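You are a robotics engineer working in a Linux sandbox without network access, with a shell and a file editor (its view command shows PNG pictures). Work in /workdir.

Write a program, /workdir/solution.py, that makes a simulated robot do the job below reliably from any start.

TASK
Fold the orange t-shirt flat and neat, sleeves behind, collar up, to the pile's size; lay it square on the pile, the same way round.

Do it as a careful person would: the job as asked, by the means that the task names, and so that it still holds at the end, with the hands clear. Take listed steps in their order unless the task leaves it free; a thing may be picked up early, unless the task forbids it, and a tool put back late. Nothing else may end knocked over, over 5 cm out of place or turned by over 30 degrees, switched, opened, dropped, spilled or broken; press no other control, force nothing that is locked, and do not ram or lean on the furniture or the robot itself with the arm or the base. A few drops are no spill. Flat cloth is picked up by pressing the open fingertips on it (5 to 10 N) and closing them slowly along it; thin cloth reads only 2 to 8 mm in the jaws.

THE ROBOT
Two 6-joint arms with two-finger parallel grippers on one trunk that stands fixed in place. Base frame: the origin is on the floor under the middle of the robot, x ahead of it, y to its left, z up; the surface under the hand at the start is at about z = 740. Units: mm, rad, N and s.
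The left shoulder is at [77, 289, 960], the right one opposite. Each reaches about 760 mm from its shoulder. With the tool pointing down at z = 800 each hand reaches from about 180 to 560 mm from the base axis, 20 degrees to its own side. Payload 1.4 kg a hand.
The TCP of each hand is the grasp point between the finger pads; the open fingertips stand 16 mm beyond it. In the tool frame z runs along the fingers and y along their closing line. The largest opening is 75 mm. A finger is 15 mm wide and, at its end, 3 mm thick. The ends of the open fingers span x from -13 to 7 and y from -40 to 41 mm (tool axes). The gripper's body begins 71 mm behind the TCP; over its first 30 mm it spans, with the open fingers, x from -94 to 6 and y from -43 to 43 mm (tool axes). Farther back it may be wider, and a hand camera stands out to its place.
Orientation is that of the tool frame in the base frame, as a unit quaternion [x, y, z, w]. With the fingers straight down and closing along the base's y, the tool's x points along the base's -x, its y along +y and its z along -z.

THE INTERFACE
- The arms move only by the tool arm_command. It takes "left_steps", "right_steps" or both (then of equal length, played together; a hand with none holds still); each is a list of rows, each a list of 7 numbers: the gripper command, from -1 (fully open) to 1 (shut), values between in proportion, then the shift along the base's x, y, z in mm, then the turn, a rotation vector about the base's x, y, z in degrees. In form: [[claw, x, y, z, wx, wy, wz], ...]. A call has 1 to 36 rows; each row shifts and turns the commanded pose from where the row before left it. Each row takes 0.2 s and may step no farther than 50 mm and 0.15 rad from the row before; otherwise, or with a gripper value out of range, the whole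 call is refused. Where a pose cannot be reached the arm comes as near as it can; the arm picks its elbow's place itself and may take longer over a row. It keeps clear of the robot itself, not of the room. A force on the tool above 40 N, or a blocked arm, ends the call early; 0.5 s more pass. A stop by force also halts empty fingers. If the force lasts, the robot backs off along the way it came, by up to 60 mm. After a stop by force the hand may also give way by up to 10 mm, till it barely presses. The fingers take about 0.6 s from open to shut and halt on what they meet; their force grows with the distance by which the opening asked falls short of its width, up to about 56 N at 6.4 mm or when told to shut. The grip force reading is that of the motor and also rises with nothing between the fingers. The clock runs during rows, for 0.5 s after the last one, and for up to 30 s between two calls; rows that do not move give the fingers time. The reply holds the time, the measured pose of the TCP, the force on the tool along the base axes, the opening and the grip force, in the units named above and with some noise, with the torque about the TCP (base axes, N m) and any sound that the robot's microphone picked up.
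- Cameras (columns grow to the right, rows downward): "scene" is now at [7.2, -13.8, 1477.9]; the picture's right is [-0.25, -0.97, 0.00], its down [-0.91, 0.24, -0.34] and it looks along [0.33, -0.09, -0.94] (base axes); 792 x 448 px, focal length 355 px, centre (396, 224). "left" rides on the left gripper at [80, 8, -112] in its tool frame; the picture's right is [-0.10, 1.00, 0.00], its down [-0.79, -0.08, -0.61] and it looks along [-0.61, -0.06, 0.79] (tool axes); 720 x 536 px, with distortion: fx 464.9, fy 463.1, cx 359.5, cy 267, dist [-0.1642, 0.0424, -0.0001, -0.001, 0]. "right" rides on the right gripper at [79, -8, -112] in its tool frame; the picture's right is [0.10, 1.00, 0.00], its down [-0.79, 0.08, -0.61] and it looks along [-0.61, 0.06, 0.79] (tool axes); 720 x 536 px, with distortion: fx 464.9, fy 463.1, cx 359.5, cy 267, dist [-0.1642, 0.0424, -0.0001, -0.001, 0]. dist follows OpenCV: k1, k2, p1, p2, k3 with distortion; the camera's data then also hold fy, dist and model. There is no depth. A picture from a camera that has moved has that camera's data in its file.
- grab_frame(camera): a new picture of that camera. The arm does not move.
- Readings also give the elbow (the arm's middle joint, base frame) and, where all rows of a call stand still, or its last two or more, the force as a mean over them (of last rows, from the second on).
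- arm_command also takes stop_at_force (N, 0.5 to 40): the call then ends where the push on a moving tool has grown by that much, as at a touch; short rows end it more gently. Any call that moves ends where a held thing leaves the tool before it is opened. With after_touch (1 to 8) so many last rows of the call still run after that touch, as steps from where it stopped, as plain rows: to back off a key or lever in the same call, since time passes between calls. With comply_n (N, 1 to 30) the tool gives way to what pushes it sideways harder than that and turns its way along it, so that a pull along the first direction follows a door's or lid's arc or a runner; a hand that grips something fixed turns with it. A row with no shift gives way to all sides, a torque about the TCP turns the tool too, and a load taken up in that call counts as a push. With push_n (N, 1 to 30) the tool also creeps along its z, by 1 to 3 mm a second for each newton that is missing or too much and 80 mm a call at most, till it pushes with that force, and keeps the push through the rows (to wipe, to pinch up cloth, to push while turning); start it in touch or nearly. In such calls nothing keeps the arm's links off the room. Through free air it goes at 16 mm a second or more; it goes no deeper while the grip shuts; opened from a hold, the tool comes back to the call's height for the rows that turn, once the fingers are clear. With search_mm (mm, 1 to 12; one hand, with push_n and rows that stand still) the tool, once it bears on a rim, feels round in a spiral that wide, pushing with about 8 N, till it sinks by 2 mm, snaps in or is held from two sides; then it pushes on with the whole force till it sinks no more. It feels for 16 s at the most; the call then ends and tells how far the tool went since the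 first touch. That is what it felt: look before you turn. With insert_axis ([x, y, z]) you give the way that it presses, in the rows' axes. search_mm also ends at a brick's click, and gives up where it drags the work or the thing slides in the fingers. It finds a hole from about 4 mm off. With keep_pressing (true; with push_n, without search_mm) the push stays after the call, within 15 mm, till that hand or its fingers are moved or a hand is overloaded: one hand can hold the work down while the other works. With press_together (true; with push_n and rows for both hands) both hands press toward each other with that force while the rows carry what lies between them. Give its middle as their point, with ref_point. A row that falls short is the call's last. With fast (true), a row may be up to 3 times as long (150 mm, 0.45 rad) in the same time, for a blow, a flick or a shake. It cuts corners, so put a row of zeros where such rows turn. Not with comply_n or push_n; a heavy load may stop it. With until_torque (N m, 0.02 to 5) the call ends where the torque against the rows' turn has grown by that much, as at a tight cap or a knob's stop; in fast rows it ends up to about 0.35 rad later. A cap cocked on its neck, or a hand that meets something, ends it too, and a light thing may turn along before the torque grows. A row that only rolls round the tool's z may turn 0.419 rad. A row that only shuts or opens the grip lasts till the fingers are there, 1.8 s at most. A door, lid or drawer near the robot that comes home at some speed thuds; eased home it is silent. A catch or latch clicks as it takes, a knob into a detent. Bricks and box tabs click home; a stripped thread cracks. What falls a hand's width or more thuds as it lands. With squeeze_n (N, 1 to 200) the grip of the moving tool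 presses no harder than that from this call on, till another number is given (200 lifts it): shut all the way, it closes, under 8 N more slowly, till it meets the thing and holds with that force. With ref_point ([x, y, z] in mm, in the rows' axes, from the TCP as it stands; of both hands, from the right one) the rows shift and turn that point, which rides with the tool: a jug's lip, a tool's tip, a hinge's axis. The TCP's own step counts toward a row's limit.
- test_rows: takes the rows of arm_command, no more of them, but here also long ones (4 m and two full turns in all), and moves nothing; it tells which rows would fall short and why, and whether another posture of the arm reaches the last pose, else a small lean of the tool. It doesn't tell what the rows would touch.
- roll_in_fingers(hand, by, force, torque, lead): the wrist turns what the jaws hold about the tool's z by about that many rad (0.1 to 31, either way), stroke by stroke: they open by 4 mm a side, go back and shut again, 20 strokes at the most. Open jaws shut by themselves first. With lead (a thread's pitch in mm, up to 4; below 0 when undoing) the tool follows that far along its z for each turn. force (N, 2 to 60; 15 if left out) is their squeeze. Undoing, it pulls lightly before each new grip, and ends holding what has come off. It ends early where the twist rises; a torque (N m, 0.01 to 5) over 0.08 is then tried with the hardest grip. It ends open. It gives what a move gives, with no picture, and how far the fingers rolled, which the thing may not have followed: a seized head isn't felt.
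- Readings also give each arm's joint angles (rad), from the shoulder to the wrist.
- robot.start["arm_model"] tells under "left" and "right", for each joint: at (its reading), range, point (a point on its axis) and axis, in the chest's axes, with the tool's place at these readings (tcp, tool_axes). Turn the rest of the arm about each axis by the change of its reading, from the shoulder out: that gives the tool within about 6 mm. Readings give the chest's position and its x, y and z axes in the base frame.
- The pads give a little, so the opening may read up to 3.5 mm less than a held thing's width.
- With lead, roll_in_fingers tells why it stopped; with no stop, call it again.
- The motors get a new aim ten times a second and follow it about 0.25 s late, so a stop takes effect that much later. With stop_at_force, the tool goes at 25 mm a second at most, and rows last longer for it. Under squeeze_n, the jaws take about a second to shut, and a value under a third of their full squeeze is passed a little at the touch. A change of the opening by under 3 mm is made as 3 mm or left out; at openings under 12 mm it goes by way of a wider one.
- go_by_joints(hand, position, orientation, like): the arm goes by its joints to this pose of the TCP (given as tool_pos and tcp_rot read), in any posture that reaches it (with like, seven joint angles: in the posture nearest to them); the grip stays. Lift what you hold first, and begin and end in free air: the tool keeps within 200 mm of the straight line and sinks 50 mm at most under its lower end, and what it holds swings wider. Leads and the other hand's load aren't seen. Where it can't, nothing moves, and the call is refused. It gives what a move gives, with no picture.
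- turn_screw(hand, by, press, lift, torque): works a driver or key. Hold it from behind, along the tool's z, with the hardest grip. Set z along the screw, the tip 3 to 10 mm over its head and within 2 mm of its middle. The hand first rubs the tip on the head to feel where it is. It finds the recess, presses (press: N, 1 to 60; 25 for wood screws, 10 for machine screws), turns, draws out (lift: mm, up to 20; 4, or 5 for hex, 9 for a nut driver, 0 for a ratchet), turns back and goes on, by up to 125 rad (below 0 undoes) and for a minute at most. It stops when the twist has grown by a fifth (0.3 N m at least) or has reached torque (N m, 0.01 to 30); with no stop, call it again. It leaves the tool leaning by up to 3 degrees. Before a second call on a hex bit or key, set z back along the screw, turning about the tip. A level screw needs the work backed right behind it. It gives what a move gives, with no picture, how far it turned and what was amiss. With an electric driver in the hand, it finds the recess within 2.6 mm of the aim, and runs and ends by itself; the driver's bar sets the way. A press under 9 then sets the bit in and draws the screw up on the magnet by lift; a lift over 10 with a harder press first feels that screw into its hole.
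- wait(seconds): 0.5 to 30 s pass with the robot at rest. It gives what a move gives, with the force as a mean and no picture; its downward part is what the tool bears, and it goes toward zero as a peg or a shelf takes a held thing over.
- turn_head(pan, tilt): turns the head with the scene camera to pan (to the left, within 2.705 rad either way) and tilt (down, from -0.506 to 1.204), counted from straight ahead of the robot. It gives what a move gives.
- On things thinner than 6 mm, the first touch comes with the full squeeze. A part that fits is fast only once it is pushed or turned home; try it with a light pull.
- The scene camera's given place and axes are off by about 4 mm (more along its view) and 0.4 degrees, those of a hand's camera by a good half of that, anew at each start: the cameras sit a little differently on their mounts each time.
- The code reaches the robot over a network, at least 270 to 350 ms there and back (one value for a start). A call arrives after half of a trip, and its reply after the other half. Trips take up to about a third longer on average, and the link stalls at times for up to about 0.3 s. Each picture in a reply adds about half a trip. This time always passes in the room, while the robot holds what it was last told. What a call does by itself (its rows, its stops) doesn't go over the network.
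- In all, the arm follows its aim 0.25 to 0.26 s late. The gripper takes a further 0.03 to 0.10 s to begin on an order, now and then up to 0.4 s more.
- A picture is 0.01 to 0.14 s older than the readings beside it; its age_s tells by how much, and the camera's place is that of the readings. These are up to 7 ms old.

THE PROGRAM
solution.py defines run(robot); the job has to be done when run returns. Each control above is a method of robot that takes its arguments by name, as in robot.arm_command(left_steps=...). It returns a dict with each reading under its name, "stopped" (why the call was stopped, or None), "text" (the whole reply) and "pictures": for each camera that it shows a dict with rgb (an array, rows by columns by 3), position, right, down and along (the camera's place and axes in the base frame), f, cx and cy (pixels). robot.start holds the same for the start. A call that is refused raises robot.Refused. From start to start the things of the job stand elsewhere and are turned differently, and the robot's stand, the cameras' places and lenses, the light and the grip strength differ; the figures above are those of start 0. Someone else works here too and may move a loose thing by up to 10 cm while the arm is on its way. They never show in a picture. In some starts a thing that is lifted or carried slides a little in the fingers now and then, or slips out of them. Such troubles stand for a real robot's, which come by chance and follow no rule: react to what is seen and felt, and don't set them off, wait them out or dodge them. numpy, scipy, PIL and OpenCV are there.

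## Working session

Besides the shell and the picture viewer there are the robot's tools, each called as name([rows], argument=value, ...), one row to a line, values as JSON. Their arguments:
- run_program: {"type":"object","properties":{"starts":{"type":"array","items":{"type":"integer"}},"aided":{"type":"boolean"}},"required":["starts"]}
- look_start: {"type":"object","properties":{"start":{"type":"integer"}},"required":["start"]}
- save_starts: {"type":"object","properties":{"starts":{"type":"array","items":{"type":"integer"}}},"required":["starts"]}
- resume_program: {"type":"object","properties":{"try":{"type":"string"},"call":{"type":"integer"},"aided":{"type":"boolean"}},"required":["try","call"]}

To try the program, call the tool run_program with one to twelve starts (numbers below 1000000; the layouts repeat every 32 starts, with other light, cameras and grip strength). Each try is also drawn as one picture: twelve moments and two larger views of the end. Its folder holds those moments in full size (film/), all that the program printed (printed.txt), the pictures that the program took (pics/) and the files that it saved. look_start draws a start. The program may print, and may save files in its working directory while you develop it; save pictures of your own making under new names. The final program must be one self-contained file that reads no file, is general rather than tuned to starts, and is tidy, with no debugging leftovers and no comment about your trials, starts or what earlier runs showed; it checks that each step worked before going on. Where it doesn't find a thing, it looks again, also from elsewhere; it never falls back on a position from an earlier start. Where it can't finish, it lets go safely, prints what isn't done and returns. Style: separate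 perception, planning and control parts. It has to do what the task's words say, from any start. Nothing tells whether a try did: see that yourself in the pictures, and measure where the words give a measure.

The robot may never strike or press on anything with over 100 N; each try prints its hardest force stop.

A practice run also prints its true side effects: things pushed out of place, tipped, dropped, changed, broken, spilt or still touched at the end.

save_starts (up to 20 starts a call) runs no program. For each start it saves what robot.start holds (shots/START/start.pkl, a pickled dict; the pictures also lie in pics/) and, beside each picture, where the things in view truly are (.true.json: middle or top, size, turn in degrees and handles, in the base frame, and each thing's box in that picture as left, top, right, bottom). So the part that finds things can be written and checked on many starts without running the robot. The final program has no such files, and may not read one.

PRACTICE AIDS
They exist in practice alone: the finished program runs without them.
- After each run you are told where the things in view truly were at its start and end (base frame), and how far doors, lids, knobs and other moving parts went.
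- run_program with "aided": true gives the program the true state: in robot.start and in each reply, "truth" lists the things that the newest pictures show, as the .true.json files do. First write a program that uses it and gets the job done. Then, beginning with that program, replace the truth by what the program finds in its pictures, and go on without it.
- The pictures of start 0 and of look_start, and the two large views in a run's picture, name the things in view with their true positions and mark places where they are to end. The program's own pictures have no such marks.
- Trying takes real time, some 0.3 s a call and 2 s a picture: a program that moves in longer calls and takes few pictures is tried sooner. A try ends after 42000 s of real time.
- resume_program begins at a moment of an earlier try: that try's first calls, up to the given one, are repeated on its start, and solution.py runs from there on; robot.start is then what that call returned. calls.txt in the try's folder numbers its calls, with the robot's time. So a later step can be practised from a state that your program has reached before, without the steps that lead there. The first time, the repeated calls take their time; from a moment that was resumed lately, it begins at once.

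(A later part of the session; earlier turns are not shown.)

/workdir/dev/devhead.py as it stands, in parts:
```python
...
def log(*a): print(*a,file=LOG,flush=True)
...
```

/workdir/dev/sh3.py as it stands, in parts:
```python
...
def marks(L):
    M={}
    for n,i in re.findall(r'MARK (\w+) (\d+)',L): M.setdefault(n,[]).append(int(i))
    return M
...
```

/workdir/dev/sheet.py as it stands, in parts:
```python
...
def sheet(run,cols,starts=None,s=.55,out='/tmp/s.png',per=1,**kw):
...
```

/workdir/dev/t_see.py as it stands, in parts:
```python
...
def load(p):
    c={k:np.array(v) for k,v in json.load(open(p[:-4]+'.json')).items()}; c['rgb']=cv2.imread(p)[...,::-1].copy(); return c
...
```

```bash
cd /workdir/dev; cat p2_arm.py p3_job.py devhead.py
```

```text
# ---------------------------------------------------------------- control

Key = namedtuple("Key", "tip tool opening step", defaults=(None, None, 45.0))     # None: as before


class Arm:
    """Closed-form reach test of one arm, with its dimensions taken from the arm model."""

    def __init__(self, model, chest):
        point = np.array(model["point"]) + chest
        axis = np.array(model["axis"])
        tool = np.array(model["tool_axes"]).T
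        self.base = point[0, :2]
        self.shoulder = np.array([np.linalg.norm(point[1, :2] - self.base), point[1, 2]])
        self.upper = np.linalg.norm(point[3] - point[1])
        self.fore = np.linalg.norm(point[4] - point[3])
        wrist = point[6] + axis[6] * np.dot(point[5] - point[6], axis[6])
        self.link = np.linalg.norm(wrist - point[4])
        self.wrist = tool.T @ (wrist - np.array(model["tcp"]) - chest)
        bend = math.acos(np.dot(point[3] - point[1], point[4] - point[3]) / self.upper / self.fore)
        self.elbow_offset = model["at"][3] - bend
        self.pitch_limit = model["range"][4][1] - 0.08
        self.roll_limit = model["range"][6][1] - 0.04

    def heading(self, point):
        return math.degrees(math.atan2(point[1] - self.base[1], point[0] - self.base[0]))

    def joints(self, tip, tool):
        """Shoulder, elbow, wrist pitch and roll for a fingertip pose; None beyond the arm's length."""
        wrist = tip + tool @ (self.wrist - TIP)
        dx, dy = wrist[:2] - self.base
        radius = math.hypot(dx, dy)
        out, side = np.array([dx, dy, 0.0]) / radius, np.array([-dy, dx, 0.0]) / radius
        pitch = math.atan2(tool[:, 2] @ out, tool[2, 2]) % (2 * math.pi)
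        r = radius - self.link * math.sin(pitch) - self.shoulder[0]
        z = wrist[2] - self.link * math.cos(pitch) - self.shoulder[1]
        cos_bend = (r * r + z * z - self.upper ** 2 - self.fore ** 2) / (2 * self.upper * self.fore)
        if not -0.96 < cos_bend < 0.88:
            return None
        bend = math.acos(cos_bend)
        shoulder = math.atan2(r, z) - math.atan2(self.fore * math.sin(bend), self.upper + self.fore * cos_bend)
        elbow = bend + self.elbow_offset
        return shoulder, elbow, pitch - shoulder - elbow, math.atan2(tool[:, 0] @ side, tool[:, 1] @ side)

    def reaches(self, tip, tool):
        q = self.joints(tip, tool)
        return q is not None and abs(q[2]) < self.pitch_limit

    def leaned(self, tip, tool, axis=None):
        """The tool orientation nearest to the given one, leaning outward, that reaches the tip."""
        side = np.array([tip[1] - self.base[1], self.base[0] - tip[0], 0.0])
        axis = side if axis is None else axis * np.sign(axis @ side)
        for lean in range(0, 70):
            candidate = turn(axis, lean) @ tool if lean else tool
            if self.reaches(tip, candidate):
                return candidate
        return None

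    def sink(self, tip, force):
        """How far the aim must lie under a surface for this soft arm to press on it with that force."""
        radius = np.linalg.norm(tip[:2] - self.base)
        return float(np.clip(force / 0.7 * (radius / 290.0) ** 1.4, 7.0, 32.0))


class Hands:
    """Moves the fingertips of one or both hands through key poses."""

    def __init__(self, robot):
        self.robot = robot
        self.reading = robot.start
        chest = np.array(self.reading["chest position"])
        self.arms = {hand: Arm(self.reading["arm_model"][hand], chest) for hand in HANDS}
        self.aim = {hand: Key(*self.pose(hand), min(self.width(hand), FULL_OPENING)) for hand in HANDS}
        self.unsure = set()     # hands whose aim was taken from a reading under load

    def pose(self, hand):
        tool = Rotation.from_quat(self.reading[hand + "_tcp_rot"]).as_matrix()
        return np.array(self.reading[hand + "_tool_pos"], float) + tool @ TIP, tool

    def adopt(self, hand):
        self.aim[hand] = Key(*self.pose(hand), self.aim[hand].opening)

    def width(self, hand):
        return float(self.reading[hand + "_width"])

    def holds(self, hand):
        return self.width(hand) >= 1.3

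    def reachable(self, hand, key):
        tool = self.arms[hand].leaned(key.tip, key.tool)
        if tool is None: log('!!! no reach', hand, key.tip)  #DEV
        return key if tool is None else key._replace(tool=tool)

    def between(self, starts, goals):
        """The poses of the rows from starts to goals, each within the limits of one row."""
        turns = {hand: rotvec(goal.tool @ starts[hand].tool.T) for hand, goal in goals.items()}
        count = max(max(math.ceil(np.linalg.norm(goal.tip - starts[hand].tip) / goal.step - 1e-6),
                        math.ceil(np.linalg.norm(turns[hand]) / 0.135), 1) for hand, goal in goals.items())
        return [{hand: self.reachable(hand, Key(
            (1 - part) * starts[hand].tip + part * goal.tip,
            cv2.Rodrigues(part * turns[hand])[0] @ starts[hand].tool,
            (1 - part) * starts[hand].opening + part * goal.opening)) for hand, goal in goals.items()}
            for part in np.arange(1, count + 1) / count]

    @staticmethod
    def rows(starts, goals):
        """One row for each hand, or as many equal ones as the limits of a row ask for."""
        steps = {hand: (goal.tip - goal.tool @ TIP - starts[hand].tip + starts[hand].tool @ TIP,
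                        rotvec(goal.tool @ starts[hand].tool.T)) for hand, goal in goals.items()}
        count = max(max(math.ceil(np.linalg.norm(shift) / 49.5), math.ceil(np.linalg.norm(spin) / 0.148), 1)
                    for shift, spin in steps.values())
        return [{hand: [float(np.clip(1 - 2 * goals[hand].opening / FULL_OPENING, -1, 1)),
                        *map(float, shift / count), *map(float, np.degrees(spin / count))]
                 for hand, (shift, spin) in steps.items()}] * count

    def move(self, keys):
        """Plays the keys (a list for each hand). False if a stop or a row that fell short cut the move off."""
        poses, last = [], self.aim
        for step in zip(*keys.values()):
            goals = {hand: self.reachable(hand, Key(
                np.asarray(key.tip, float), last[hand].tool if key.tool is None else key.tool,
                last[hand].opening if key.opening is None else key.opening, key.step))
                for hand, key in zip(keys, step)}
            poses += self.between(last, goals)
            last = goals
        while poses:
            rows = []
            while poses and len(rows) + len(more := self.rows(self.aim, poses[0])) <= 36:
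                rows += more
                self.aim.update(poses.pop(0))
            self.reading = self.robot.arm_command(
                **{hand + "_steps": [row[hand] for row in rows] for hand in keys})
            report(self, len(rows))  #DEV
            if self.reading["stopped"] or "out of reach" in self.reading["text"]:
                for hand in keys:
                    self.adopt(hand)
                self.unsure.update(keys)
                return False
        return True

    def go(self, keys):
        """Like move, but after a cut it carries on to the keys that are left."""
        while not self.move(keys):
            hand, own = next(iter(keys.items()))
            nearest = int(np.argmin([np.linalg.norm(key.tip - self.aim[hand].tip) for key in own]))
            if nearest == len(own) - 1:
                return False
            keys = {hand: own[nearest + 1:] for hand, own in keys.items()}
        return True

    def hover(self, spots, way=85.0, height=20.0):
        """Brings the fingertips from above to just over the spots (a Key for each hand)."""
        return self.move({hand: [spot._replace(tip=spot.tip + way * UP, step=50.0),
                                 spot._replace(tip=spot.tip + height * UP, step=35.0)]
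                          for hand, spot in spots.items()})

    def pinch(self, spots, shifts, force):
        """Presses the open fingertips on the spots and shuts them slowly, the hand moving by its shift meanwhile.

        The aim bobs a little, since a row that stands still would wait for the fingers.
        """
        keys = {}
        for hand, spot in spots.items():
            drift = (self.aim[hand].tip - self.pose(hand)[0]) * [0.6, 0.6, 0.0]
            low = spot.tip + drift - self.arms[hand].sink(spot.tip, force) * UP
            openings = [*np.arange(spot.opening - 7, 9, -7), 0.0, 0.0, 0.0]
            keys[hand] = [Key(low, spot.tool, spot.opening, 11.0), Key(low - 1.2 * UP)]
            keys[hand] += [Key(low + shifts[hand] * (1 - opening / spot.opening) + 1.2 * (-1) ** i * UP, None, opening)
                           for i, opening in enumerate(openings)]
        self.move(keys)
        return [hand for hand in spots if not self.holds(hand)]

    def release(self, hands, opening=30.0, away=None):
        """Opens the fingers where they are, then lifts them off the cloth."""
        keys = {}
        for hand in hands:
            tip = self.aim[hand].tip
            tip = np.array([tip[0], tip[1], max(tip[2], self.pose(hand)[0][2] - 6)])
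            back = np.zeros(3) if away is None else away[hand]
            keys[hand] = [Key(tip + 1.2 * i * UP, None, opening) for i in (1, 2, 3)]
            keys[hand] += [Key(tip + 35 * UP + 0.4 * back, step=17.0), Key(tip + 100 * UP + back)]
        self.go(keys)

    def park(self, hands=HANDS):
        """Takes the hands out of the camera's view of the table."""
        places = {"left": Key(np.array([280.0, 490.0, 900.0]), pointing_down(-45), None, 50.0),
                  "right": Key(np.array([215.0, -490.0, 950.0]), pointing_down(20), None, 50.0)}
        ways = {"left": np.array([380.0, 340.0, 890.0]), "right": np.array([320.0, -330.0, 930.0])}
        self.go({hand: [Key(ways[hand], pointing_down(self.clear_yaw(hand)), None, 50.0), places[hand]]
                 for hand in hands})
        for hand in self.unsure.intersection(hands):
            self.adopt(hand)
        self.unsure.difference_update(hands)

    def clear_yaw(self, hand):
        across = self.aim[hand].tool[:, 1]
        return float(np.clip(math.degrees(math.atan2(-across[0], across[1])), -70, 70))


# ---------------------------------------------------------------- planning

SIDE_GRIPS = {"left": 0.825, "right": 0.115}      # along the shirt, as parts of its length


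def level_tool(arm, tip, yaw):
    """Fingers down, leaning no more than the reach needs, if possible with both fingertips at one height."""
    tool = pointing_down(yaw)
    leaned = arm.leaned(tip + 15 * UP, tool, tool[:, 1])
    if leaned is None or leaned[2, 2] > -math.cos(math.radians(35)):
        leaned = arm.leaned(tip + 15 * UP, tool)
    return tool if leaned is None else leaned


def leaning(tool, direction, degrees):
    """The tool tipped so that its fingers point partly along the level direction."""
    return turn(np.cross(direction, UP), degrees) @ tool


def work_place(edge, pile):
    """Where the shirt's hem is to lie for folding: collar to the left, on the table, clear of the pile."""
    left_most = max(pile.frame(u, pile.width / 2)[1] for u in (0, pile.length))
    return Frame((max(412.0, edge + 165), max(-185.0, left_most + 62)), 94)


def plan_slide(arms, start, goal, points, yaws, openings, pivot, spread, force=6.0):
    """Keys that press on the garment's points and slide it, flat and taut, from the frame start to goal."""
    keys = {hand: [] for hand in points}
    middle = np.mean(list(points.values()), axis=0)
    for part in np.linspace(0, 1, 7):
        frame = start.toward(goal, part, pivot)
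        for hand, point in points.items():
            outward = (point - middle) / np.linalg.norm(point - middle)
            tip = frame(*(point + part * spread * outward))
            tool = pointing_down(yaws[hand] + wrapped(frame.angle - start.angle))
            keys[hand].append(Key(tip - arms[hand].sink(tip, force) * UP, tool, openings[hand], 32.0 if part else 11.0))
    return keys


def plan_side_fold(arms, frames, side, grips, top, travel):
    """Spots, lift and lay-down that fold one side under; grips gives each hand's (u, |v|) on the fold line."""
    spots, lift, lay = {}, {}, {}
    opening = 45.0
    for hand, (u, v) in grips.items():
        frame = frames[hand]
        tip = frame(u, side * v)
        tool = level_tool(arms[hand], tip, frame.angle - (180 if hand == "left" else 0))
        spots[hand] = Key(tip, tool, opening)
        inner = v - opening / 2 + 2
        over, high = top
        lift[hand] = [Key(frame(u, side * (inner - back), height), tool, None, 40.0)
                      for back, height in ((4, 22), (0.45 * over, 0.8 * high), (over, high))]
        lay[hand] = [Key(frame(u, side * (inner + out), height), tool, None, 30.0)
                     for out, height in ((-0.5 * over, 0.5 * high + 4), (-10, 20), (travel, 10))]
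    return spots, lift, lay


# ---------------------------------------------------------------- the job

class Job:
    def __init__(self, robot):
        self.hands = Hands(robot)
        self.eyes = Eyes(robot)
        self.arms = self.hands.arms
        self.bias = {hand: np.zeros(2) for hand in HANDS}

    def for_hand(self, hand, frame):
        """A frame from the scene view, where this hand finds it."""
        return Frame(frame.origin[:2] + self.bias[hand], frame.angle)

    def sight(self, spots, outline, height, across=None):
        """Hovers over the spots and renews the hands' biases from the cloth's edge (a straight one: across it)."""
        self.hands.hover(spots, height=25.0)
        for hand in spots:
            bias = hand_bias(self.eyes.picture(hand), height, self.hands.pose(hand)[0], outline, self.bias[hand])
            if bias is not None:
                change = bias - self.bias[hand]
                self.bias[hand] += change if across is None else across * (change @ across)

    def see_pile(self, picture):
        view = View(picture, PILE_HEIGHT - 8)
        pile = find_oblong(view.outline(view.blue), 0)
        log('pile', pile and (pile.frame(pile.length / 2, 0), round(pile.frame.angle, 1), np.round(pile[1:])))  #DEV
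        return pile

    def see_shirt(self, view):
        shirt = find_shirt(view)
        log('shirt', shirt and (shirt.frame.origin, round(shirt.frame.angle, 1), round(shirt.length), round(shirt.width)))  #DEV
        if shirt is None:
            raise Unfinished("the shirt is not seen lying spread out")
        return shirt

    def slide(self, keys):
        spots = {hand: own[0]._replace(tip=np.append(own[0].tip[:2], TABLE_Z)) for hand, own in keys.items()}
        if self.hands.hover(spots):
            self.hands.go(keys)
        self.hands.go({hand: [Key(self.hands.aim[hand].tip * [1, 1, 0] + (TABLE_Z + height) * UP, step=step)
                              for height, step in ((20, 20.0), (95, 45.0))] for hand in keys})
        self.hands.park()

    def grip(self, spots, shifts, force=9.0):
        """Pinches the cloth at the spots, again and harder with a hand that comes up empty."""
        empty = list(spots)
        for _ in range(3):
            if not self.hands.hover({hand: spots[hand] for hand in empty}, way=45.0):
                return False
            empty = self.hands.pinch({hand: spots[hand] for hand in empty}, shifts, force)
            if not empty:
                return True
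            self.hands.release(empty, spots[empty[0]].opening)
            force += 4
        return False

    def turn_shirt(self, shirt, goal):
        frame = shirt.frame
        right_v = -0.315 * shirt.width
        right_u = float(np.clip((262 - frame(0, right_v)[0]) / max(frame.u[0], 0.5), 55, 130))
        left_v = 0.435 * shirt.width
        left_u = float(np.clip((605 - frame(0, left_v)[0]) / max(frame.u[0], 0.5), 0.6 * shirt.length, 0.7 * shirt.length))
        points = {"left": (left_u, left_v), "right": (right_u, right_v)}
        yaws = {hand: self.arms[hand].heading(frame(*points[hand])) - (45 if hand == "left" else 100) for hand in HANDS}
        self.slide(plan_slide(self.arms, frame, goal, points, yaws, dict.fromkeys(HANDS, 0.0), shirt.length / 2, P['spread']))

    def fold_side(self, shirt, frame, outline, side, lines, top, travel):
        """Folds one side under and ends still holding the fold."""
        grips = {hand: (SIDE_GRIPS[hand] * shirt.length, lines[hand]) for hand in HANDS}
        corners = {"left": (shirt.length - 35, side * 72), "right": (32, side * (shirt.width / 2 - 25))}
        frames = {hand: self.for_hand(hand, frame) for hand in HANDS}
        spots = plan_side_fold(self.arms, frames, side, {h: (u, abs(v)) for h, (u, v) in corners.items()}, top, travel)[0]
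        self.sight(spots, outline, 3)
        frames = {hand: self.for_hand(hand, frame) for hand in HANDS}
        spots, lift, lay = plan_side_fold(self.arms, frames, side, grips, top, travel)
        if not self.grip(spots, {hand: -side * P['shift'] * frame.v for hand in HANDS}):
            raise Unfinished("the shirt's side could not be pinched up")
        self.hands.go({hand: lift[hand] + lay[hand] for hand in HANDS})

    def see_oblong(self, height, angle):
        view = self.eyes.look(height)
        self.outline = view.outline(view.orange)
        oblong = find_oblong(self.outline, angle)
        log('oblong', oblong and (oblong.frame.origin, round(oblong.frame.angle, 1), np.round(oblong[1:])))  #DEV
        if oblong is None:
            raise Unfinished("the folded shirt is not seen")
        return oblong

    def make_strip(self):
        self.hands.park()
        picture = self.eyes.picture()
        view = View(picture, 2)
        true_offset(self, view)  #DEV
        self.pile, self.edge = self.see_pile(picture), view.near_edge()
        shirt, goal = self.see_shirt(view), work_place(self.edge, self.pile)
        for _ in range(3):
            self.turn_shirt(shirt, goal)
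            mark(self, 'rotated')  #DEV
            shirt = self.see_shirt(self.eyes.look(2))
            if abs(shirt.frame.angle - 90) < 12:
                break
        self.fold_side(shirt, shirt.frame, shirt.frame.placed(shirt.outline), 1, dict(zip(HANDS, P['vA'])), P['topA'],
                       float(np.clip(shirt.frame(0, 70)[0] - self.edge - 25, 22, P['drag'][0])))
        self.hands.release(HANDS)
        self.hands.park()
        mark(self, 'foldA')  #DEV
        outline = self.eyes.look(4).free_outline()
        frame, share = follow(shirt.outline[shirt.outline[:, 1] < 50], shirt.frame, outline)
        frame = through_collar(frame, outline, shirt.width, (-1,))
        own = frame.local(outline)
        edge = fit_line(own[(own[:, 0] > 30) & (own[:, 0] < 0.85 * shirt.length) & (own[:, 1] > 40)])
        folded = np.polyval(edge, [SIDE_GRIPS[hand] * shirt.length for hand in HANDS])
        lines = np.clip(np.array(P['W']) - folded - [4, 8], [78, 68], [94, 84])
        log('foldA', frame.origin, round(frame.angle, 1), round(share, 2), folded, 'vB', lines)  #DEV
        self.fold_side(shirt, frame, outline, -1, dict(zip(HANDS, lines)), P['topB'], P['drag'][1])
        snap(self, 'laidB')  #DEV
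        self.hands.release(HANDS)
        self.hands.park()
        mark(self, 'strip')  #DEV
        return self.see_oblong(8, 90)

import time,sys
np.set_printoptions(precision=0, suppress=True, linewidth=200)
LOG=open('log.txt','w'); T0=time.time()
def log(*a): print(*a,file=LOG,flush=True)
def report(s,n):
    L=s.reading; f=sys._getframe(2); names=[]
    while f and len(names)<3:
        if f.f_code.co_name not in('go','move'): names.append(f.f_code.co_name)
        f=f.f_back
    o=f"[{time.time()-T0:.0f}s t={L['time']:.1f}] {'<'.join(names[:2])}({n}) {L['stopped'] or ''}"
    for h in HANDS:
        p,R=s.pose(h)
        o+=f" | {h[0]} {p} e{p-s.aim[h].tip} r{np.degrees(rotvec(R@s.aim[h].tool.T))} F{np.array(L[h+'_ft_force'])} w{L[h+'_width']} g{L[h+'_finger_force']}"
    log(o)
    extra=[l for l in L['text'].split('\n') if not l.startswith(('left_','right_','time','chest','head','left joints','right joints','truth'))]
    if extra: log('   TEXT',extra)
class Spy:
    def __init__(s,r): s.r=r; s.n=0
    def __getattr__(s,k): return getattr(s.r,k)
    def grab_frame(s,camera):
        o=s.r.grab_frame(camera=camera); T=o.get('truth') or []
        if camera=='scene': s.n+=1
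        log('snap',camera,s.n,[{k:t[k] for k in t if k in('own_corners','neck','top_z','centre','yaw')} for t in T if 'white' not in t['name']])
        return o
def mark(j,name): log('MARK',name,j.eyes.robot.n+1)
def snap(j,name): mark(j,name); return j.eyes.picture()
def true_offset(j,view):
    sh=find_shirt(view); t=next((t for t in j.eyes.robot.start.get('truth') or [] if 'orange' in t['name']),None)
    if t is None or sh is None: return
    c=np.array(t['own_corners'])[:,:2]; hem=c[:2].mean(0); d=np.array(t['neck'][:2])-hem; T=Frame(hem,math.degrees(math.atan2(d[1],d[0])))
    log('true offset',sh.frame(sh.length-224,0)-T(226,0))
```

```bash
cd /workdir/runs; ls | tr '\n' ' ' | cut -c1-2500; echo; ls 016_start29 016_start29/film; for k in 29 13 1 24 25 8 11 22; do echo == $k; grep -E "got|half line|package|^foldA|oblong|yaw lack|UNFIN" 016_start$k/log.txt | grep -v '^\[' | cut -c1-150; done; tail -1 016_start29/log.txt | cut -c1-900; cat 016_start29/printed.txt | head -20
```

```text
002_start1 004_start0 005_start13 005_start20 005_start25 005_start29 006_start11 006_start13 006_start20 006_start22 006_start24 006_start25 006_start26 006_start29 006_start4 006_start6 007_start13 008_start11 008_start13 008_start20 008_start22 008_start24 008_start25 008_start26 008_start29 008_start3 008_start4 008_start6 008_start8 009_start1 009_start11 009_start13 009_start19 009_start22 009_start24 009_start25 009_start29 009_start3 009_start4 009_start6 009_start8 010_start1 010_start11 010_start13 010_start19 010_start22 010_start24 010_start25 010_start29 010_start3 010_start4 010_start6 010_start8 011_start13 012_start6 013_start1 013_start11 013_start13 013_start19 013_start22 013_start24 013_start25 013_start29 013_start3 013_start4 013_start6 013_start8 014_start1 014_start11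 014_start13 014_start19 014_start22 014_start24 014_start25 014_start29 014_start3 014_start4 014_start6 014_start8 015_start1 015_start11 015_start13 015_start19 015_start22 015_start24 015_start25 015_start29 015_start3 015_start4 015_start6 015_start8 016_start1 016_start11 016_start13 016_start19 016_start22 016_start24 016_start25 016_start29 016_start3 016_start4 016_start6 016_start8 

016_start29:
calls.txt
film
film.png
log.txt
pics
printed.txt
solution.py

016_start29/film:
00_0s.png
01_13s.png
02_19s.png
03_39s.png
04_45s.png
05_54s.png
06_60s.png
07_71s.png
08_78s.png
09_90s.png
10_100s.png
11_100s.png
== 29
foldA [ 401. -189.  740.] 88.4 1.0 [93. 92.] vB [83. 72.]
oblong (array([ 403., -193.,  740.]), 87.7, array([442., 162.,   3.,   9.]))
half line W 163 mid 0
got 10 -3 free 188
got 12 -5 free 186
yaw lack 0.0
package far 251 mid [-10.  -8.] W [160. 173.]
package far 232 mid [-8. -7.] W [162. 174.]
== 13
foldA [ 392. -190.  740.] 87.4 1.0 [98. 87.] vB [78. 77.]
oblong (array([ 407., -195.,  740.]), 90.3, array([438., 154.,   5.,  14.]))
half line W 155 mid 0
got 5 -2 free 185
got 8 -6 free 162
got 9 -5 free 161
yaw lack 0.0
package far 261 mid [44. -2.] W [ 92. 161.]
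package far 242 mid [28. -1.] W [139. 170.]
== 1
foldA [ 391. -201.  740.] 90.7 1.0 [89. 71.] vB [87. 84.]
oblong (array([ 408., -199.,  740.]), 90.8, array([435., 169.,   0.,  16.]))
half line W 167 mid 0
got 11 -5 free 187
got 18 -8 free 174
got 17 -6 free 155
yaw lack 0.0
package far 268 mid [31. 16.] W [139. 181.]
package far 236 mid [14. 30.] W [167. 182.]
== 24
foldA [ 389. -175.  740.] 91.3 1.0 [90. 84.] vB [86. 80.]
oblong (array([ 398., -177.,  740.]), 90.4, array([441., 171.,   2.,  11.]))
half line W 170 mid 0
got 2 -4 free 208
got 8 -10 free 185
yaw lack 0.0
package far 272 mid [-3. -9.] W [139. 187.]
package far 240 mid [-6. -2.] W [165. 212.]
== 25
foldA [ 396. -185.  740.] 93.1 1.0 [102.  79.] vB [78. 84.]
oblong (array([ 400., -187.,  740.]), 94.7, array([437., 176.,  -3.,  17.]))
half line W 173 mid 1
got 15 -10 free 187
got 11 -9 free 195
yaw lack 0.0
package far 261 mid [ 82. -12.] W [ 49. 212.]
package far 227 mid [ 16. -11.] W [146. 266.]
== 8
foldA [ 397. -185.  740.] 90.6 1.0 [86. 80.] vB [90. 84.]
oblong (array([ 410., -184.,  740.]), 90.5, array([433., 180.,   1.,   8.]))
half line W 178 mid 0
got 11 -5 free 180
got 12 -6 free 166
yaw lack 0.0
package far 254 mid [-0. -7.] W [149. 175.]
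package far 234 mid [-14.  -6.] W [170. 179.]
== 11
foldA [ 432. -174.  740.] 91.0 0.97 [80. 80.] vB [94. 84.]
oblong (array([ 449., -175.,  740.]), 90.8, array([442., 162.,   1.,  12.]))
half line W 161 mid 0
got 15 -9 free 189
got 14 -10 free 184
got 18 -11 free 176
yaw lack 0.0
package far 250 mid [10. 29.] W [154. 189.]
package far 235 mid [11. 31.] W [173. 189.]
== 22
foldA [ 424. -142.  740.] 96.3 1.0 [88. 88.] vB [88. 76.]
UNFINISHED the shirt's side could not be pinched up
snap scene 12 [{'centre': [360.0, -349.0, 798.0], 'top_z': 825.0, 'own_corners': [[475.0, -362.0, 798.0], [460.0, -360.0, 798.0], [400.0, -311.0, 798.0], [379.0, -417.0, 794.0]], 'neck': [468.0, -361.0, 805.0]}, {'centre': [373.0, -344.0, 771.0], 'yaw': -98.0}]
```

```bash
cd /workdir; python - <<'E'
import json,glob
f=sorted(glob.glob('shots/29/pics/*scene*.true.json'))[0]
for t in json.load(open(f)) if isinstance(json.load(open(f)),list) else json.load(open(f)).values(): print(t)
import numpy as np
rows=[]
for k in range(32):
    f=glob.glob(f'shots/{k}/pics/*scene*.true.json')
    if not f: continue
    T=json.load(open(f[0])); T=T if isinstance(T,list) else T['things']
    b=[t for t in T if 'blue' in t['name'] or 'pile' in t['name']][0]
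    rows.append((k,b.get('centre') or b.get('middle') or b.get('top'),b.get('yaw') or b.get('turn')))
for r in rows: print(r)
E
```

```text
0.0
[{'name': 'orange t-shirt', 'centre': [436.0, 47.0, 742.0], 'corners': [[210.0, -126.0, 742.0], [558.0, -202.0, 743.0], [544.0, 303.0, 743.0], [200.0, 207.0, 742.0]], 'top_z': 748.0, 'own_corners': [[200.0, 207.0, 742.0], [210.0, -126.0, 742.0], [558.0, -202.0, 743.0], [544.0, 303.0, 743.0]], 'lies_open': 1.0, 'neck': [639.0, 53.0, 742.0], 'box': [331, 178, 463, 323]}, {'name': 'folded blue t-shirt', 'centre': [373.0, -344.0, 771.0], 'size': [189.0, 229.0, 21.0], 'yaw': -98.0, 'tilt': 0, 'foot_top_z': [761.0, 782.0], 'box': [513, 233, 584, 320]}, {'name': 'folded white t-shirt', 'centre': [371.0, -346.0, 750.0], 'size': [189.0, 229.0, 21.0], 'yaw': -101.0, 'tilt': 0, 'foot_top_z': [738.0, 762.0], 'box': [506, 239, 574, 324]}]
(0, [303.0, -463.0, 771.0], -90.0)
(1, [368.0, -380.0, 771.0], -91.0)
(2, [395.0, -276.0, 771.0], -75.0)
(3, [407.0, -243.0, 771.0], -99.0)
(4, [435.0, -399.0, 771.0], -93.0)
(5, [482.0, -393.0, 771.0], -107.0)
(6, [299.0, -353.0, 771.0], -94.0)
(7, [515.0, -362.0, 771.0], -98.0)
(8, [443.0, -500.0, 771.0], -113.0)
(9, [343.0, -400.0, 771.0], -120.0)
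(10, [342.0, -426.0, 771.0], -82.0)
(11, [503.0, -341.0, 771.0], -77.0)
(12, [363.0, -308.0, 771.0], -102.0)
(13, [293.0, -383.0, 771.0], -85.0)
(14, [390.0, -400.0, 771.0], -115.0)
(15, [437.0, -388.0, 771.0], -96.0)
(16, [321.0, -301.0, 771.0], -78.0)
(17, [331.0, -351.0, 771.0], -116.0)
(18, [405.0, -476.0, 771.0], -113.0)
(19, [302.0, -484.0, 771.0], -81.0)
(20, [411.0, -372.0, 771.0], -66.0)
(21, [414.0, -378.0, 771.0], -103.0)
(22, [321.0, -323.0, 771.0], -84.0)
(23, [519.0, -370.0, 771.0], -103.0)
(24, [413.0, -346.0, 771.0], -94.0)
(25, [324.0, -404.0, 771.0], -107.0)
(26, [390.0, -316.0, 771.0], -76.0)
(27, [394.0, -336.0, 771.0], -94.0)
(28, [447.0, -328.0, 771.0], -81.0)
(29, [373.0, -344.0, 771.0], -98.0)
(30, [341.0, -361.0, 771.0], -94.0)
(31, [403.0, -401.0, 771.0], -75.0)
```

```bash
cd /workdir/dev; for e in e5 e6 e7 e8 e9; do echo "=== $e"; grep -nE "^def |^VAR|^     [0-9]+:|^D=" $e.py | cut -c1-210; done; for r in 005 006 008 009 010 013 014 015; do f=$(ls -d ../runs/${r}_start*|head -1); for e in e2 e3 e4 e5 e6 e7 e8 e9 e10; do tail -c 400 $f/solution.py | cmp -s - <(tail -c 400 $e.py) && echo $r $e; done; done; cat sheet.py sh3.py
```

```text
=== e5
2:def run(robot):
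=== e6
4:D=dict(w0=0,f0=6,L=(320,150),R=(55,-105),spread=2,roll=1.,w=45,f=8,v0=92,top=(213,146),arch=False,drag=(25,8),zend=10,lean=0,un=60,uf=365,sp=30,
6:VAR={29:dict(),
7:     20:dict(w0=50,w=32,wc=70,wr=70,top=(215,152)),
8:     25:dict(arch=True,path=PB,wc=35,wr=35),
9:     13:dict(w0=30,top=(185,150),arch=True,path=PC),
10:     4:dict(top=(245,135),wc=70,wr=70,path=PB,leanc=25),
11:     6:dict(f0=4,lean=25,drag=(45,20),zc=6,wr=70),
12:     22:dict(w0=50,f0=4,un=40,uf=385,w=55,top=(205,140),wc=60,zc=6,wr=70),
13:     24:dict(roll=.7,un=90,uf=345,path=PC,leanc=25),
14:     26:dict(w=32,top=(190,145),drag=(25,20),wc=75,fc=12,wr=75),
15:     11:dict(L=(300,150),w=38,f=6,sp=45,path=PB,zc=6,wr=70),
16:     8:dict(L=(300,150),w0=50,v0=85,wc=40,wr=40,path=PC),
17:     3:dict(L=(300,150),spread=6,w=38,arch=True,top=(230,150),wc=60,wr=60)}
19:def run(robot):
=== e7
4:def log(*a): print(*a,file=LOG,flush=True)
5:def report(s,n):
25:def snap(j): j.eyes.picture()
26:def true_offset(j):
30:def turn_back(j,strip):
36:def half(j,strip):
74:def edge_grip(j,edge,inward,yaw):
79:def carry_hang(j,pk,pile):
91:def carry_side(j,pk,pile):
98:D=dict(top=(205,150),vA=106,vB=90,drag=(28,10),phi=30,open=True,lyaw=25,half='G1',splay=28,wh=36.,inside=28,wrel=34.,carry='hang',
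100:VAR={29:dict(carry='side',scoop=25),
101:     24:dict(carry='side',scoop=40,hs=140,open=False),
102:     13:dict(scoop=20),
103:     6:dict(half='G2r',splay=25),
104:     22:dict(open=False,wc=50.),
105:     11:dict(over=160,leanc=20),
106:     3:dict(half='G2r',splay=15,carry='side',scoop=0,hs=90),
107:     4:dict(half='G2',splay=25,scoop=40,fwd=120),
108:     8:dict(half='G2',splay=25,scoop=0,wh=30.,inside=22,fwd=120),
109:     25:dict(half='G2',splay=30,scoop=25,fwd=120,wh=44.,inside=34),
110:     1:dict(half='G2t',splay=25,carry='side',scoop=25),
111:     19:dict(half='G2t',splay=25,scoop=0)}
114:def pick(robot):
117:def rest(j,strip):
121:def run(robot):
=== e8
1:def turn_back(j,strip):
7:def two_grip(j,F,u,W):
18:def half(j,strip):
31:def tuck(j,strip):
39:def one_grip(j,tip,yaw,w,force):
44:def hang_to_pile(j,strip,pile,up):
55:def carry_side(j,pk,pile):
66:def carry_mid(j,pk,pile):
72:D=dict(top=(205,150),vA=102,vB=86,tap=3,drag=(28,10),spread=6,phi=15,mode='side',splay=33,gv=50,wh=40.,fh=8,tens=-1,wrel=40.,lc=226,hh=6,
77:VAR={29:dict(),
78:     24:dict(hs=85,wc=50.,gv=58,splay=28),
79:     13:dict(hs=140,leanc=25,gv=45,splay=37),
80:     6:dict(leanc=25,inside=8,wh=50.,spread=3),
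81:     22:dict(hs=95,fc=13,wc=32.,fh=11,hh=-15,spread=10),
82:     11:dict(inside=-8,wc=50.,gv=55,splay=30,wh=32.),
83:     3:dict(mode='mid',wc=50.,spread=10),
84:     4:dict(mode='tuck',path=PT,wc=50.),
85:     8:dict(mode='tuck',path=PT,wc=40.,gv=58,splay=28,ut=140,spread=3),
86:     25:dict(mode='tuck',path=PT,wc=60.,ut=145),
87:     1:dict(mode='hang',up=378,path=P6,wc=40.),
88:     19:dict(mode='hang',up=328,path=P2,wc=45.)}
91:def pick(robot):
94:def rest(j,strip):
101:def run(robot):
=== e9
1:def hang_to_pile(j,strip,pile):
21:D=dict(top=(205,150),vA=(102,91),vB=(90,76),drag=(28,10),spread=6,lc=226,wc=60.,wr=50.,fc=9,fwd=15,rise=35.,path=PC,last=L0)
23:VAR={29:dict(),
24:     24:dict(wc=70.,last=L1),
25:     13:dict(N,wc=50.),
26:     6:dict(Wd,wc=70.,path=PD),
27:     22:dict(Tp,last=L2),
28:     11:dict(Tp,wc=70.,last=L1,path=PE),
29:     3:dict(N,wc=70.,path=PD,last=L2),
30:     4:dict(Wd,rise=22.,path=PE,last=L1),
31:     8:dict(Wd,wc=50.,last=L2,drag=(28,22)),
32:     25:dict(drag=(28,22),path=PD,wr=70.),
33:     1:dict(N,drag=(28,22),path=PE,wr=35.),
34:     19:dict(Tp,wc=75.,fc=12,wr=70.)}
37:def pick(robot):
40:def rest(j,strip): hang_to_pile(j,strip,j.pile)
41:def run(robot):
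005 e3
006 e4
008 e6
010 e7
013 e8
014 e9
014 e10
015 e9
015 e10
# contact sheet of rectified scene pictures: sheet.py RUN cols(indices of scene pics) [starts]
import sys,glob,json,numpy as np,cv2
def rect(png,z=745,x=(150,720),y=(-300,400),s=1.):
    c=json.load(open(png[:-4]+'.json')); im=cv2.imread(png)
    X,Y=np.meshgrid(np.arange(x[1],x[0],-1/s),np.arange(y[1],y[0],-1/s),indexing='ij')
    d=np.stack([X,Y,np.full_like(X,z)],-1)-c['position']; w=d@np.array(c['along'])
    return cv2.remap(im,(c['cx']+c['f']*(d@np.array(c['right']))/w).astype('f4'),(c['cy']+c['f']*(d@np.array(c['down']))/w).astype('f4'),cv2.INTER_CUBIC)
def sheet(run,cols,starts=None,s=.55,out='/tmp/s.png',per=1,**kw):
    dirs=[f'/workdir/runs/{run}_start{k}' for k in starts] if starts else sorted(glob.glob(f'/workdir/runs/{run}_*'))
    rows=[]
    for d in dirs:
        P=sorted(glob.glob(d+'/pics/*_scene.png')); r=[]
        for c in cols:
            ok=-len(P)<=c<len(P); im=rect(P[c if ok else 0],s=s,**kw)*ok
            im=im.astype('u1'); cv2.putText(im,d.split('start')[-1]+':'+str(c),(4,16),0,.55,(0,0,0),2); r.append(im)
        rows.append(np.hstack(r))
    while len(rows)%per: rows.append(rows[0]*0)
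    cv2.imwrite(out,np.vstack([np.hstack(rows[i:i+per]) for i in range(0,len(rows),per)]))
if __name__=='__main__':
    sheet(sys.argv[1],eval(sys.argv[2]),eval(sys.argv[3]) if len(sys.argv)>3 else None)
import sys,glob,re,ast
from sheet import *
def marks(L):
    M={}
    for n,i in re.findall(r'MARK (\w+) (\d+)',L): M.setdefault(n,[]).append(int(i))
    return M
if __name__=='__main__':
  run=sys.argv[1]; rows=[]
  for k in eval(sys.argv[2]):
    d=f'/workdir/runs/{run}_start{k}'; P=sorted(glob.glob(d+'/pics/*_scene.png')); L=open(d+'/log.txt').read(); M=marks(L)
    m=re.search(r'pile \(array\(\[([^\]]*)\]',L); c=[float(x) for x in m[1].replace(',',' ').split()]
    g=lambda n,j=0:P[min(M.get(n,[99])[j],len(P)-1)]
    r=[rect(g(n),745,(250,550),(-240,310),.6) for n in('foldA','laidB','strip')]
    im=cv2.imread(g('over')); r.append(cv2.resize(im[0:300,400:700],(180,180)))
    r.append(rect(P[-1],795,(c[0]-150,c[0]+150),(c[1]-150,c[1]+150),.6))
    r=np.hstack([x[:180] for x in r]); cv2.putText(r,str(k),(4,16),0,.6,(0,0,0),2); rows.append(r)
  cv2.imwrite(sys.argv[3],np.vstack(rows))
```

```bash
cd /workdir/dev; cat e8.py; python - <<'E'
from sh3 import *
rows=[]
for k in [29,24,13,6,22,11,3]:
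    d=f'/workdir/runs/013_start{k}'; P=sorted(glob.glob(d+'/pics/*_scene.png')); L=open(d+'/log.txt').read(); M=marks(L)
    print(k,len(P),M)
E
```

```text
def turn_back(j,strip):
    F=strip.frame; mid=strip.length/2
    G=Frame((float(np.clip(j.edge+200,415,430)),max(-10,F(mid,0)[1]-40)),P['phi']-3).moved(-mid,0)
    pts={'left':np.array((mid+105,35.)),'right':np.array((mid-125,-10.))}
    j.slide(plan_slide(j.arms,F,G,pts,{'left':F.angle-125,'right':F.angle},{'left':0.,'right':75.},mid,0))
    return j.see_oblong(8,P['phi'])
def two_grip(j,F,u,W):
    H=j.hands; spots={}; v=min(P['gv'],W/2-30)
    for h,s in SG.items():
        R=leaning(pointing_down(F.angle-90*s),-s*F.v,P['splay']); tip=F(u,s*v)
        out=np.append(tip[:2]-j.arms[h].base,0); out/=np.linalg.norm(out)
        along=max(0,out@(-s*F.v))
        spots[h]=Key(tip-out*(6+14*along),R,P['wh'])
    if not j.grip(spots,dict.fromkeys(HANDS,np.zeros(3)),P['fh']): raise Unfinished('half grip')
    got={h:F.local(H.pose(h)[0]) for h in HANDS}; log('grips',got)
    return spots,got,(got['left'][1]-got['right'][1])/2+P['tens']
SG={'left':1,'right':-1}
def half(j,strip):
    F=strip.frame; H=j.hands; um=strip.length-P['lc']
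    spots,got,v=two_grip(j,F,um,strip.width); L=um+14; vm=(got['left'][1]+got['right'][1])/2
    ang=j.pile.frame.angle
    xf=float(np.clip(j.pile.frame(0,330)[0],max(j.edge+25,285),315))
    K=Frame((xf,max(-70,j.pile.frame(115,0)[1]+290-115*math.sin(math.radians(ang)))),ang)
    def tool(h): return turn(UP,wrapped(K.angle-F.angle))@spots[h].tool
    up={h:[Key(F(got[h][0],vm+s*v,25),None,None,25.),Key(F(um+20,vm+s*v,L*.75),None,None,38.),Key(K(L+20,vm+s*v,L+P['hh']),tool(h),None,38.)] for h,s in SG.items()}
    H.go(up); snap(j)
    H.go({h:[Key(K(L-15,vm+s*v,L-28),None,None,25.),Key(K(28,vm+s*v,30),tool(h),None,30.),Key(K(0,vm+s*v,15),None,None,20.)] for h,s in SG.items()})
    H.release(HANDS,P['wrel'],{h:s*K.v*25 for h,s in SG.items()})
    H.park()
    return j.see_oblong(16,K.angle)
def tuck(j,strip):
    F=strip.frame; H=j.hands; ut=P['ut']
    spots,got,v=two_grip(j,F,ut,strip.width); vm=(got['left'][1]+got['right'][1])/2
    way=[(ut+20,25,25.),(ut+90,115,35.),(ut+175,ut+8,35.),(ut+100,80,30.),(ut+25,25,30.),(ut+8,14,20.)]
    H.go({h:[Key(F(u,vm+s*v,z),spots[h].tool,None,st) for u,z,st in way] for h,s in SG.items()})
    H.release(HANDS,P['wrel'],{h:s*F.v*25 for h,s in SG.items()})
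    H.park()
    return j.see_oblong(14,F.angle)
def one_grip(j,tip,yaw,w,force):
    arm=j.arms['right']; out=np.append(tip[:2]-arm.base,0); out/=np.linalg.norm(out)
    R=level_tool(arm,tip,yaw)
    if not j.grip({'right':Key(tip-8*out,R,w)},{'right':np.zeros(3)},force): raise Unfinished('one grip')
    return R
def hang_to_pile(j,strip,pile,up):
    F=strip.frame; H=j.hands; h='right'; arm=j.arms[h]; Q=pile.frame.moved(pile.length/2-114.5,0); top=PILE_HEIGHT
    sgn=-90 if F.angle>60 else 90
    R=one_grip(j,F(up,0),F.angle+sgn,P['wc'],P['fc']); hi=max(up,strip.length-up)
    H.go({h:[Key(F(up,0,40),R,None,25.),Key(F(up+10,0,hi+55),R,None,35.)]}); snap(j)
    R=pointing_down(Q.angle+sgn); keys=[]
    for s,z,lean,st in P['path']:
        tip=Q(s,0,top+z); lean=min(lean,-min(22,215-tip[0])) if tip[0]<215 else lean
        keys.append(Key(tip,leaning(R,Q.u,lean),None,st))
    H.go({h:keys[:1]}); snap(j); H.go({h:keys[1:]}); snap(j)
    H.release([h],P['wc'],{h:np.array([20.,0,0])*(1 if P['path'][-1][2]<=0 else -1)}); H.park([h]); snap(j)
def carry_side(j,pk,pile):
    F=pk.frame; H=j.hands; h='right'; Q=pile.frame.moved(pile.length/2-pk.length/2,0); top=PILE_HEIGHT; w=P['wc']
    d=F.local(Q(pk.length/2,0))-[pk.length/2,0]; v=-pk.width/2+P['inside']+w/2
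    u=pk.length/2+float(np.clip(d[0]/-d[1]*-v*P['ray'],-35,35)); log('drag',d,u)
    R=one_grip(j,F(u,v,4),F.angle,w,P['fc']); got=F.local(H.pose(h)[0]); log('got',got,u,v); u,v=got; ve=v+w/2-P['pull']
    R2=leaning(pointing_down(Q.angle),Q.v,P['leanc']); a=F(u,v+10); b=Q(u,ve); way=(b-a)/np.linalg.norm(b-a); per=1/abs(way@Q.v); hh=P['hs']
    def at(vv,z): return b-way*per*(vv-ve)+z*UP
    v0=Q.local(a)[1]
    H.go({h:[Key(F(u,v+5,30),R,None,25.),Key(at(min(v0,150),hh),R2,None,30.),Key(at(70,hh),R2,None,30.)]}); snap(j)
    H.go({h:[Key(at(25,max(hh-20,top+45)),R2,None,28.),Key(at(ve+20,top+30),R2,None,25.),Key(at(ve,top+17),R2,None,18.)]}); snap(j)
    H.release([h],w+10,{h:-Q.v*20}); H.park([h]); snap(j)
def carry_mid(j,pk,pile):
    F=pk.frame; H=j.hands; h='right'; Q=pile.frame.moved(pile.length/2-pk.length/2,0); top=PILE_HEIGHT; u=108
    R=one_grip(j,F(u,0,4),F.angle+90,P['wc'],P['fc']); u,v=F.local(H.pose(h)[0]); R2=pointing_down(Q.angle+90)
    H.go({h:[Key(F(u,v,30),R,None,25.),Key(F(u,v,150),R,None,30.),Key(Q(u+10,v+150,150),R2,None,35.)]}); snap(j)
    H.go({h:[Key(Q(u+10,v+30,top+85),R2,None,28.),Key(Q(u-10,v+8,top+45),R2,None,20.),Key(Q(u,v,top+17),R2,None,12.)]}); snap(j)
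    H.release([h],P['wc']+10); H.park([h]); snap(j)
D=dict(top=(205,150),vA=102,vB=86,tap=3,drag=(28,10),spread=6,phi=15,mode='side',splay=33,gv=50,wh=40.,fh=8,tens=-1,wrel=40.,lc=226,hh=6,
       wc=40.,fc=10,inside=14,hs=110,leanc=0,pull=5,ray=1,ut=135)
PT=[(325,250,0,35.),(315,190,0,25.),(165,100,0,28.),(35,28,0,25.),(5,18,0,15.)]
P6=[(255,405,0,35.),(243,345,0,25.),(120,290,0,28.),(-10,175,0,28.),(35,150,20,25.),(115,95,45,25.),(155,45,45,20.),(145,18,40,12.)]
P2=[(255,352,0,35.),(243,292,0,25.),(120,235,0,28.),(5,128,0,28.),(75,100,45,25.),(110,50,50,20.),(92,18,40,12.)]
VAR={29:dict(),
     24:dict(hs=85,wc=50.,gv=58,splay=28),
     13:dict(hs=140,leanc=25,gv=45,splay=37),
     6:dict(leanc=25,inside=8,wh=50.,spread=3),
     22:dict(hs=95,fc=13,wc=32.,fh=11,hh=-15,spread=10),
     11:dict(inside=-8,wc=50.,gv=55,splay=30,wh=32.),
     3:dict(mode='mid',wc=50.,spread=10),
     4:dict(mode='tuck',path=PT,wc=50.),
     8:dict(mode='tuck',path=PT,wc=40.,gv=58,splay=28,ut=140,spread=3),
     25:dict(mode='tuck',path=PT,wc=60.,ut=145),
     1:dict(mode='hang',up=378,path=P6,wc=40.),
     19:dict(mode='hang',up=328,path=P2,wc=45.)}
HEM={29:(205,40),1:(254,120),25:(205,58),13:(207,-10),4:(193,27),6:(231,7),22:(220,104),24:(240,82),19:(172,2),11:(349,71),8:(266,-46),3:(306,91)}
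P={}
def pick(robot):
    t=next(t for t in robot.start['truth'] if 'orange' in t['name']); hem=np.mean(t['own_corners'][:2],0)[:2]
    P.update({**D,**VAR[min(HEM,key=lambda k:np.linalg.norm(hem-HEM[k]))]}); log(P)
def rest(j,strip):
    m=P['mode']
    if m=='hang': return hang_to_pile(j,strip,j.pile,P['up'])
    strip=turn_back(j,strip)
    if m=='tuck':
        strip=tuck(j,strip); return hang_to_pile(j,strip,j.pile,strip.length-226)
    pk=half(j,strip); (carry_side if m=='side' else carry_mid)(j,pk,j.pile)
def run(robot):
    pick(robot); j=Job(Spy(robot))
    try: rest(j,j.make_strip())
    except Unfinished as e: log('UNFINISHED',e); print('unfinished:',e)
29 13 {}
24 13 {}
13 13 {}
6 13 {}
22 13 {}
11 5 {}
3 13 {}
```

```bash
cd /workdir/dev; python - <<'E'
from sheet import *
sheet('013',[7,8,9,10,11,12],[29,24,13,6,22,3],s=.36,out='/tmp/s.png',x=(180,700),y=(-480,220))
E
```

```text
(no output)
```

View /tmp/s.png

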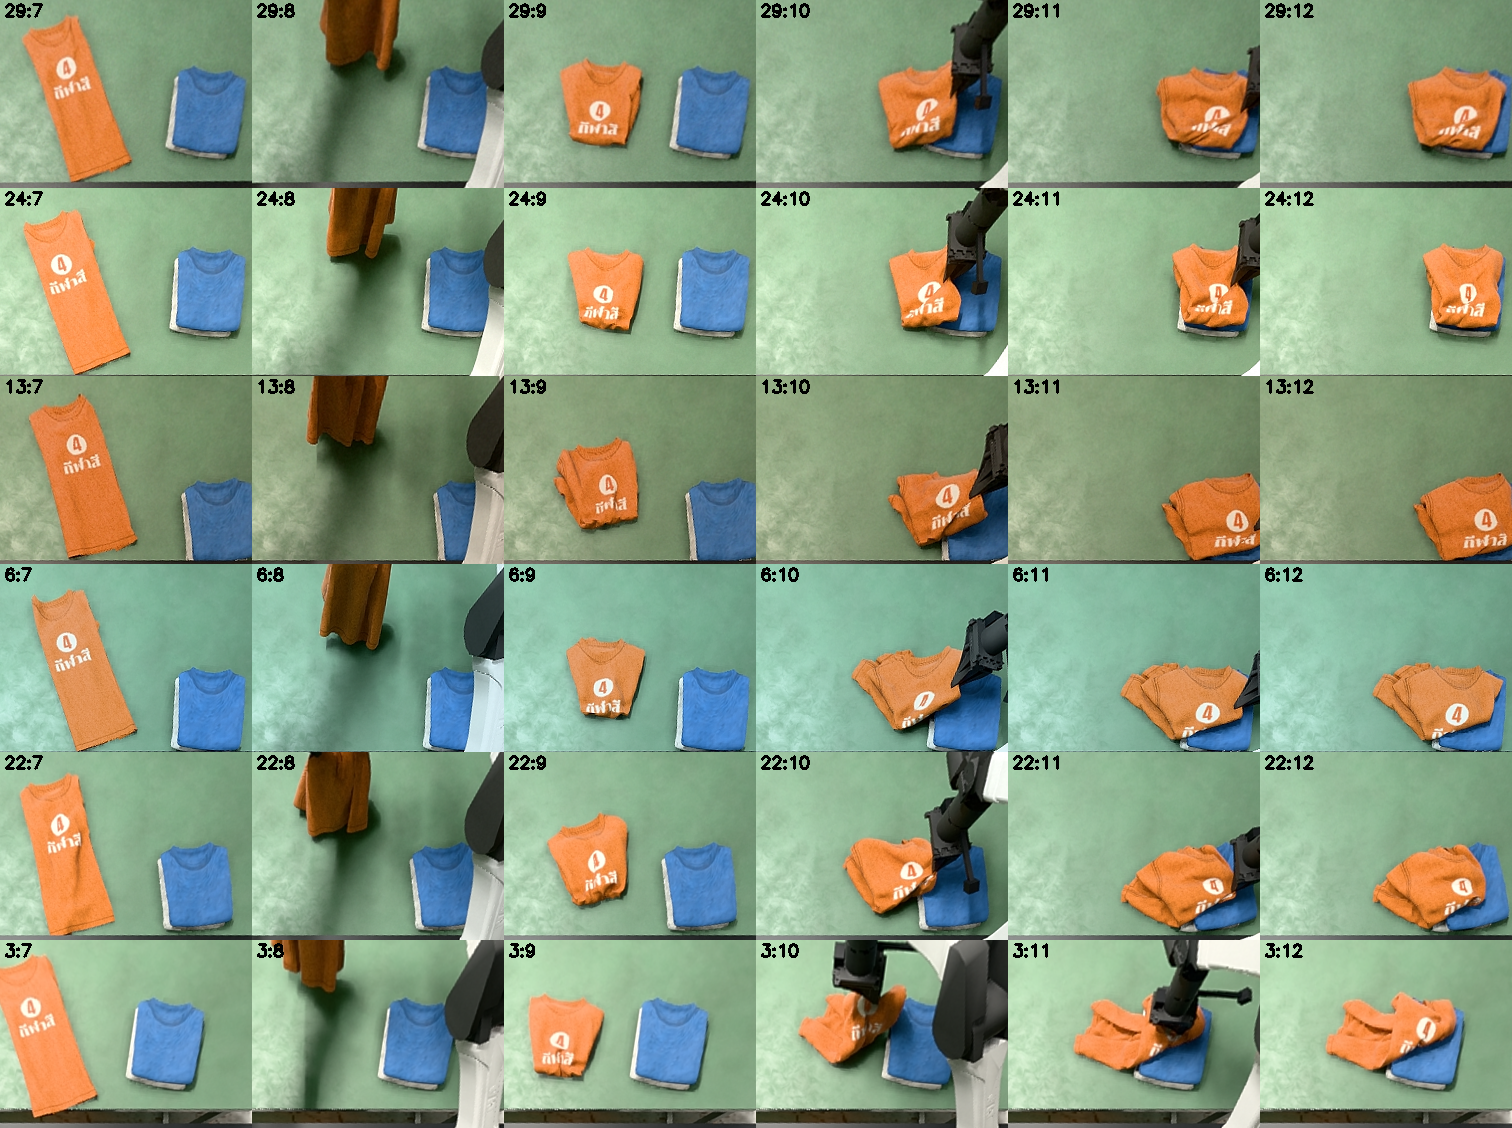

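```bash
cd /workdir/dev; cat > sh4.py <<'E'
# end views in the pile's true frame, with the pile's true rectangle
import sys,glob,re,json,math,numpy as np,cv2
from sh3 import marks
def pile_truth(k):
    T=json.load(open(glob.glob(f'/workdir/shots/{k%32}/pics/*scene*.true.json')[0])); b=[t for t in T if 'blue' in t['name']][0]
    return np.array(b['centre'][:2]),b['yaw']+90
def prect(png,c,ang,z,s=1.,r=150):
    C=json.load(open(png[:-4]+'.json')); im=cv2.imread(png); a=math.radians(ang)
    U,V=np.meshgrid(np.arange(r,-r,-1/s),np.arange(r-20,-r+20,-1/s),indexing='ij')
    X=c[0]+U*math.cos(a)-V*math.sin(a); Y=c[1]+U*math.sin(a)+V*math.cos(a)
    d=np.stack([X,Y,np.full_like(X,z)],-1)-C['position']; w=d@np.array(C['along'])
    o=cv2.remap(im,(C['cx']+C['f']*(d@np.array(C['right']))/w).astype('f4'),(C['cy']+C['f']*(d@np.array(C['down']))/w).astype('f4'),cv2.INTER_CUBIC)
    cv2.rectangle(o,(int((r-20-94.5)*s),int((r-114.5)*s)),(int((r-20+94.5)*s),int((r+114.5)*s)),(255,255,0),1)
    return o
if __name__=='__main__':
    ims=[]
    for run,k,i,z in eval(sys.argv[1]):
        P=sorted(glob.glob(f'/workdir/runs/{run}_start{k}/pics/*_scene.png')); c,a=pile_truth(k)
        o=prect(P[i],c,a,z,1.2); cv2.putText(o,f'{run}:{k}',(4,16),0,.6,(0,0,0),2); ims.append(o)
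    while len(ims)%4: ims.append(ims[0]*0)
    cv2.imwrite(sys.argv[2],np.vstack([np.hstack(ims[i:i+4]) for i in range(0,len(ims),4)]))
E
python sh4.py "[('016',29,1,778),('016',24,1,778),('014',24,-1,795),('015',29,-1,795),('016',29,-1,795),('016',13,-1,795),('016',1,-1,795),('016',8,-1,795)]" /tmp/s.png
```

```text
Traceback (most recent call last):
  File "/workdir/dev/sh4.py", line 18, in <module>
    P=sorted(glob.glob(f'/workdir/runs/{run}_start{k}/pics/*_scene.png')); c,a=pile_truth(k)
                                                                               ~~~~~~~~~~^^^
  File "/workdir/dev/sh4.py", line 5, in pile_truth
    T=json.load(open(glob.glob(f'/workdir/shots/{k%32}/pics/*scene*.true.json')[0])); b=[t for t in T if 'blue' in t['name']][0]
                                                                                                                   ~^^^^^^^^
TypeError: string indices must be integers, not 'str'
```

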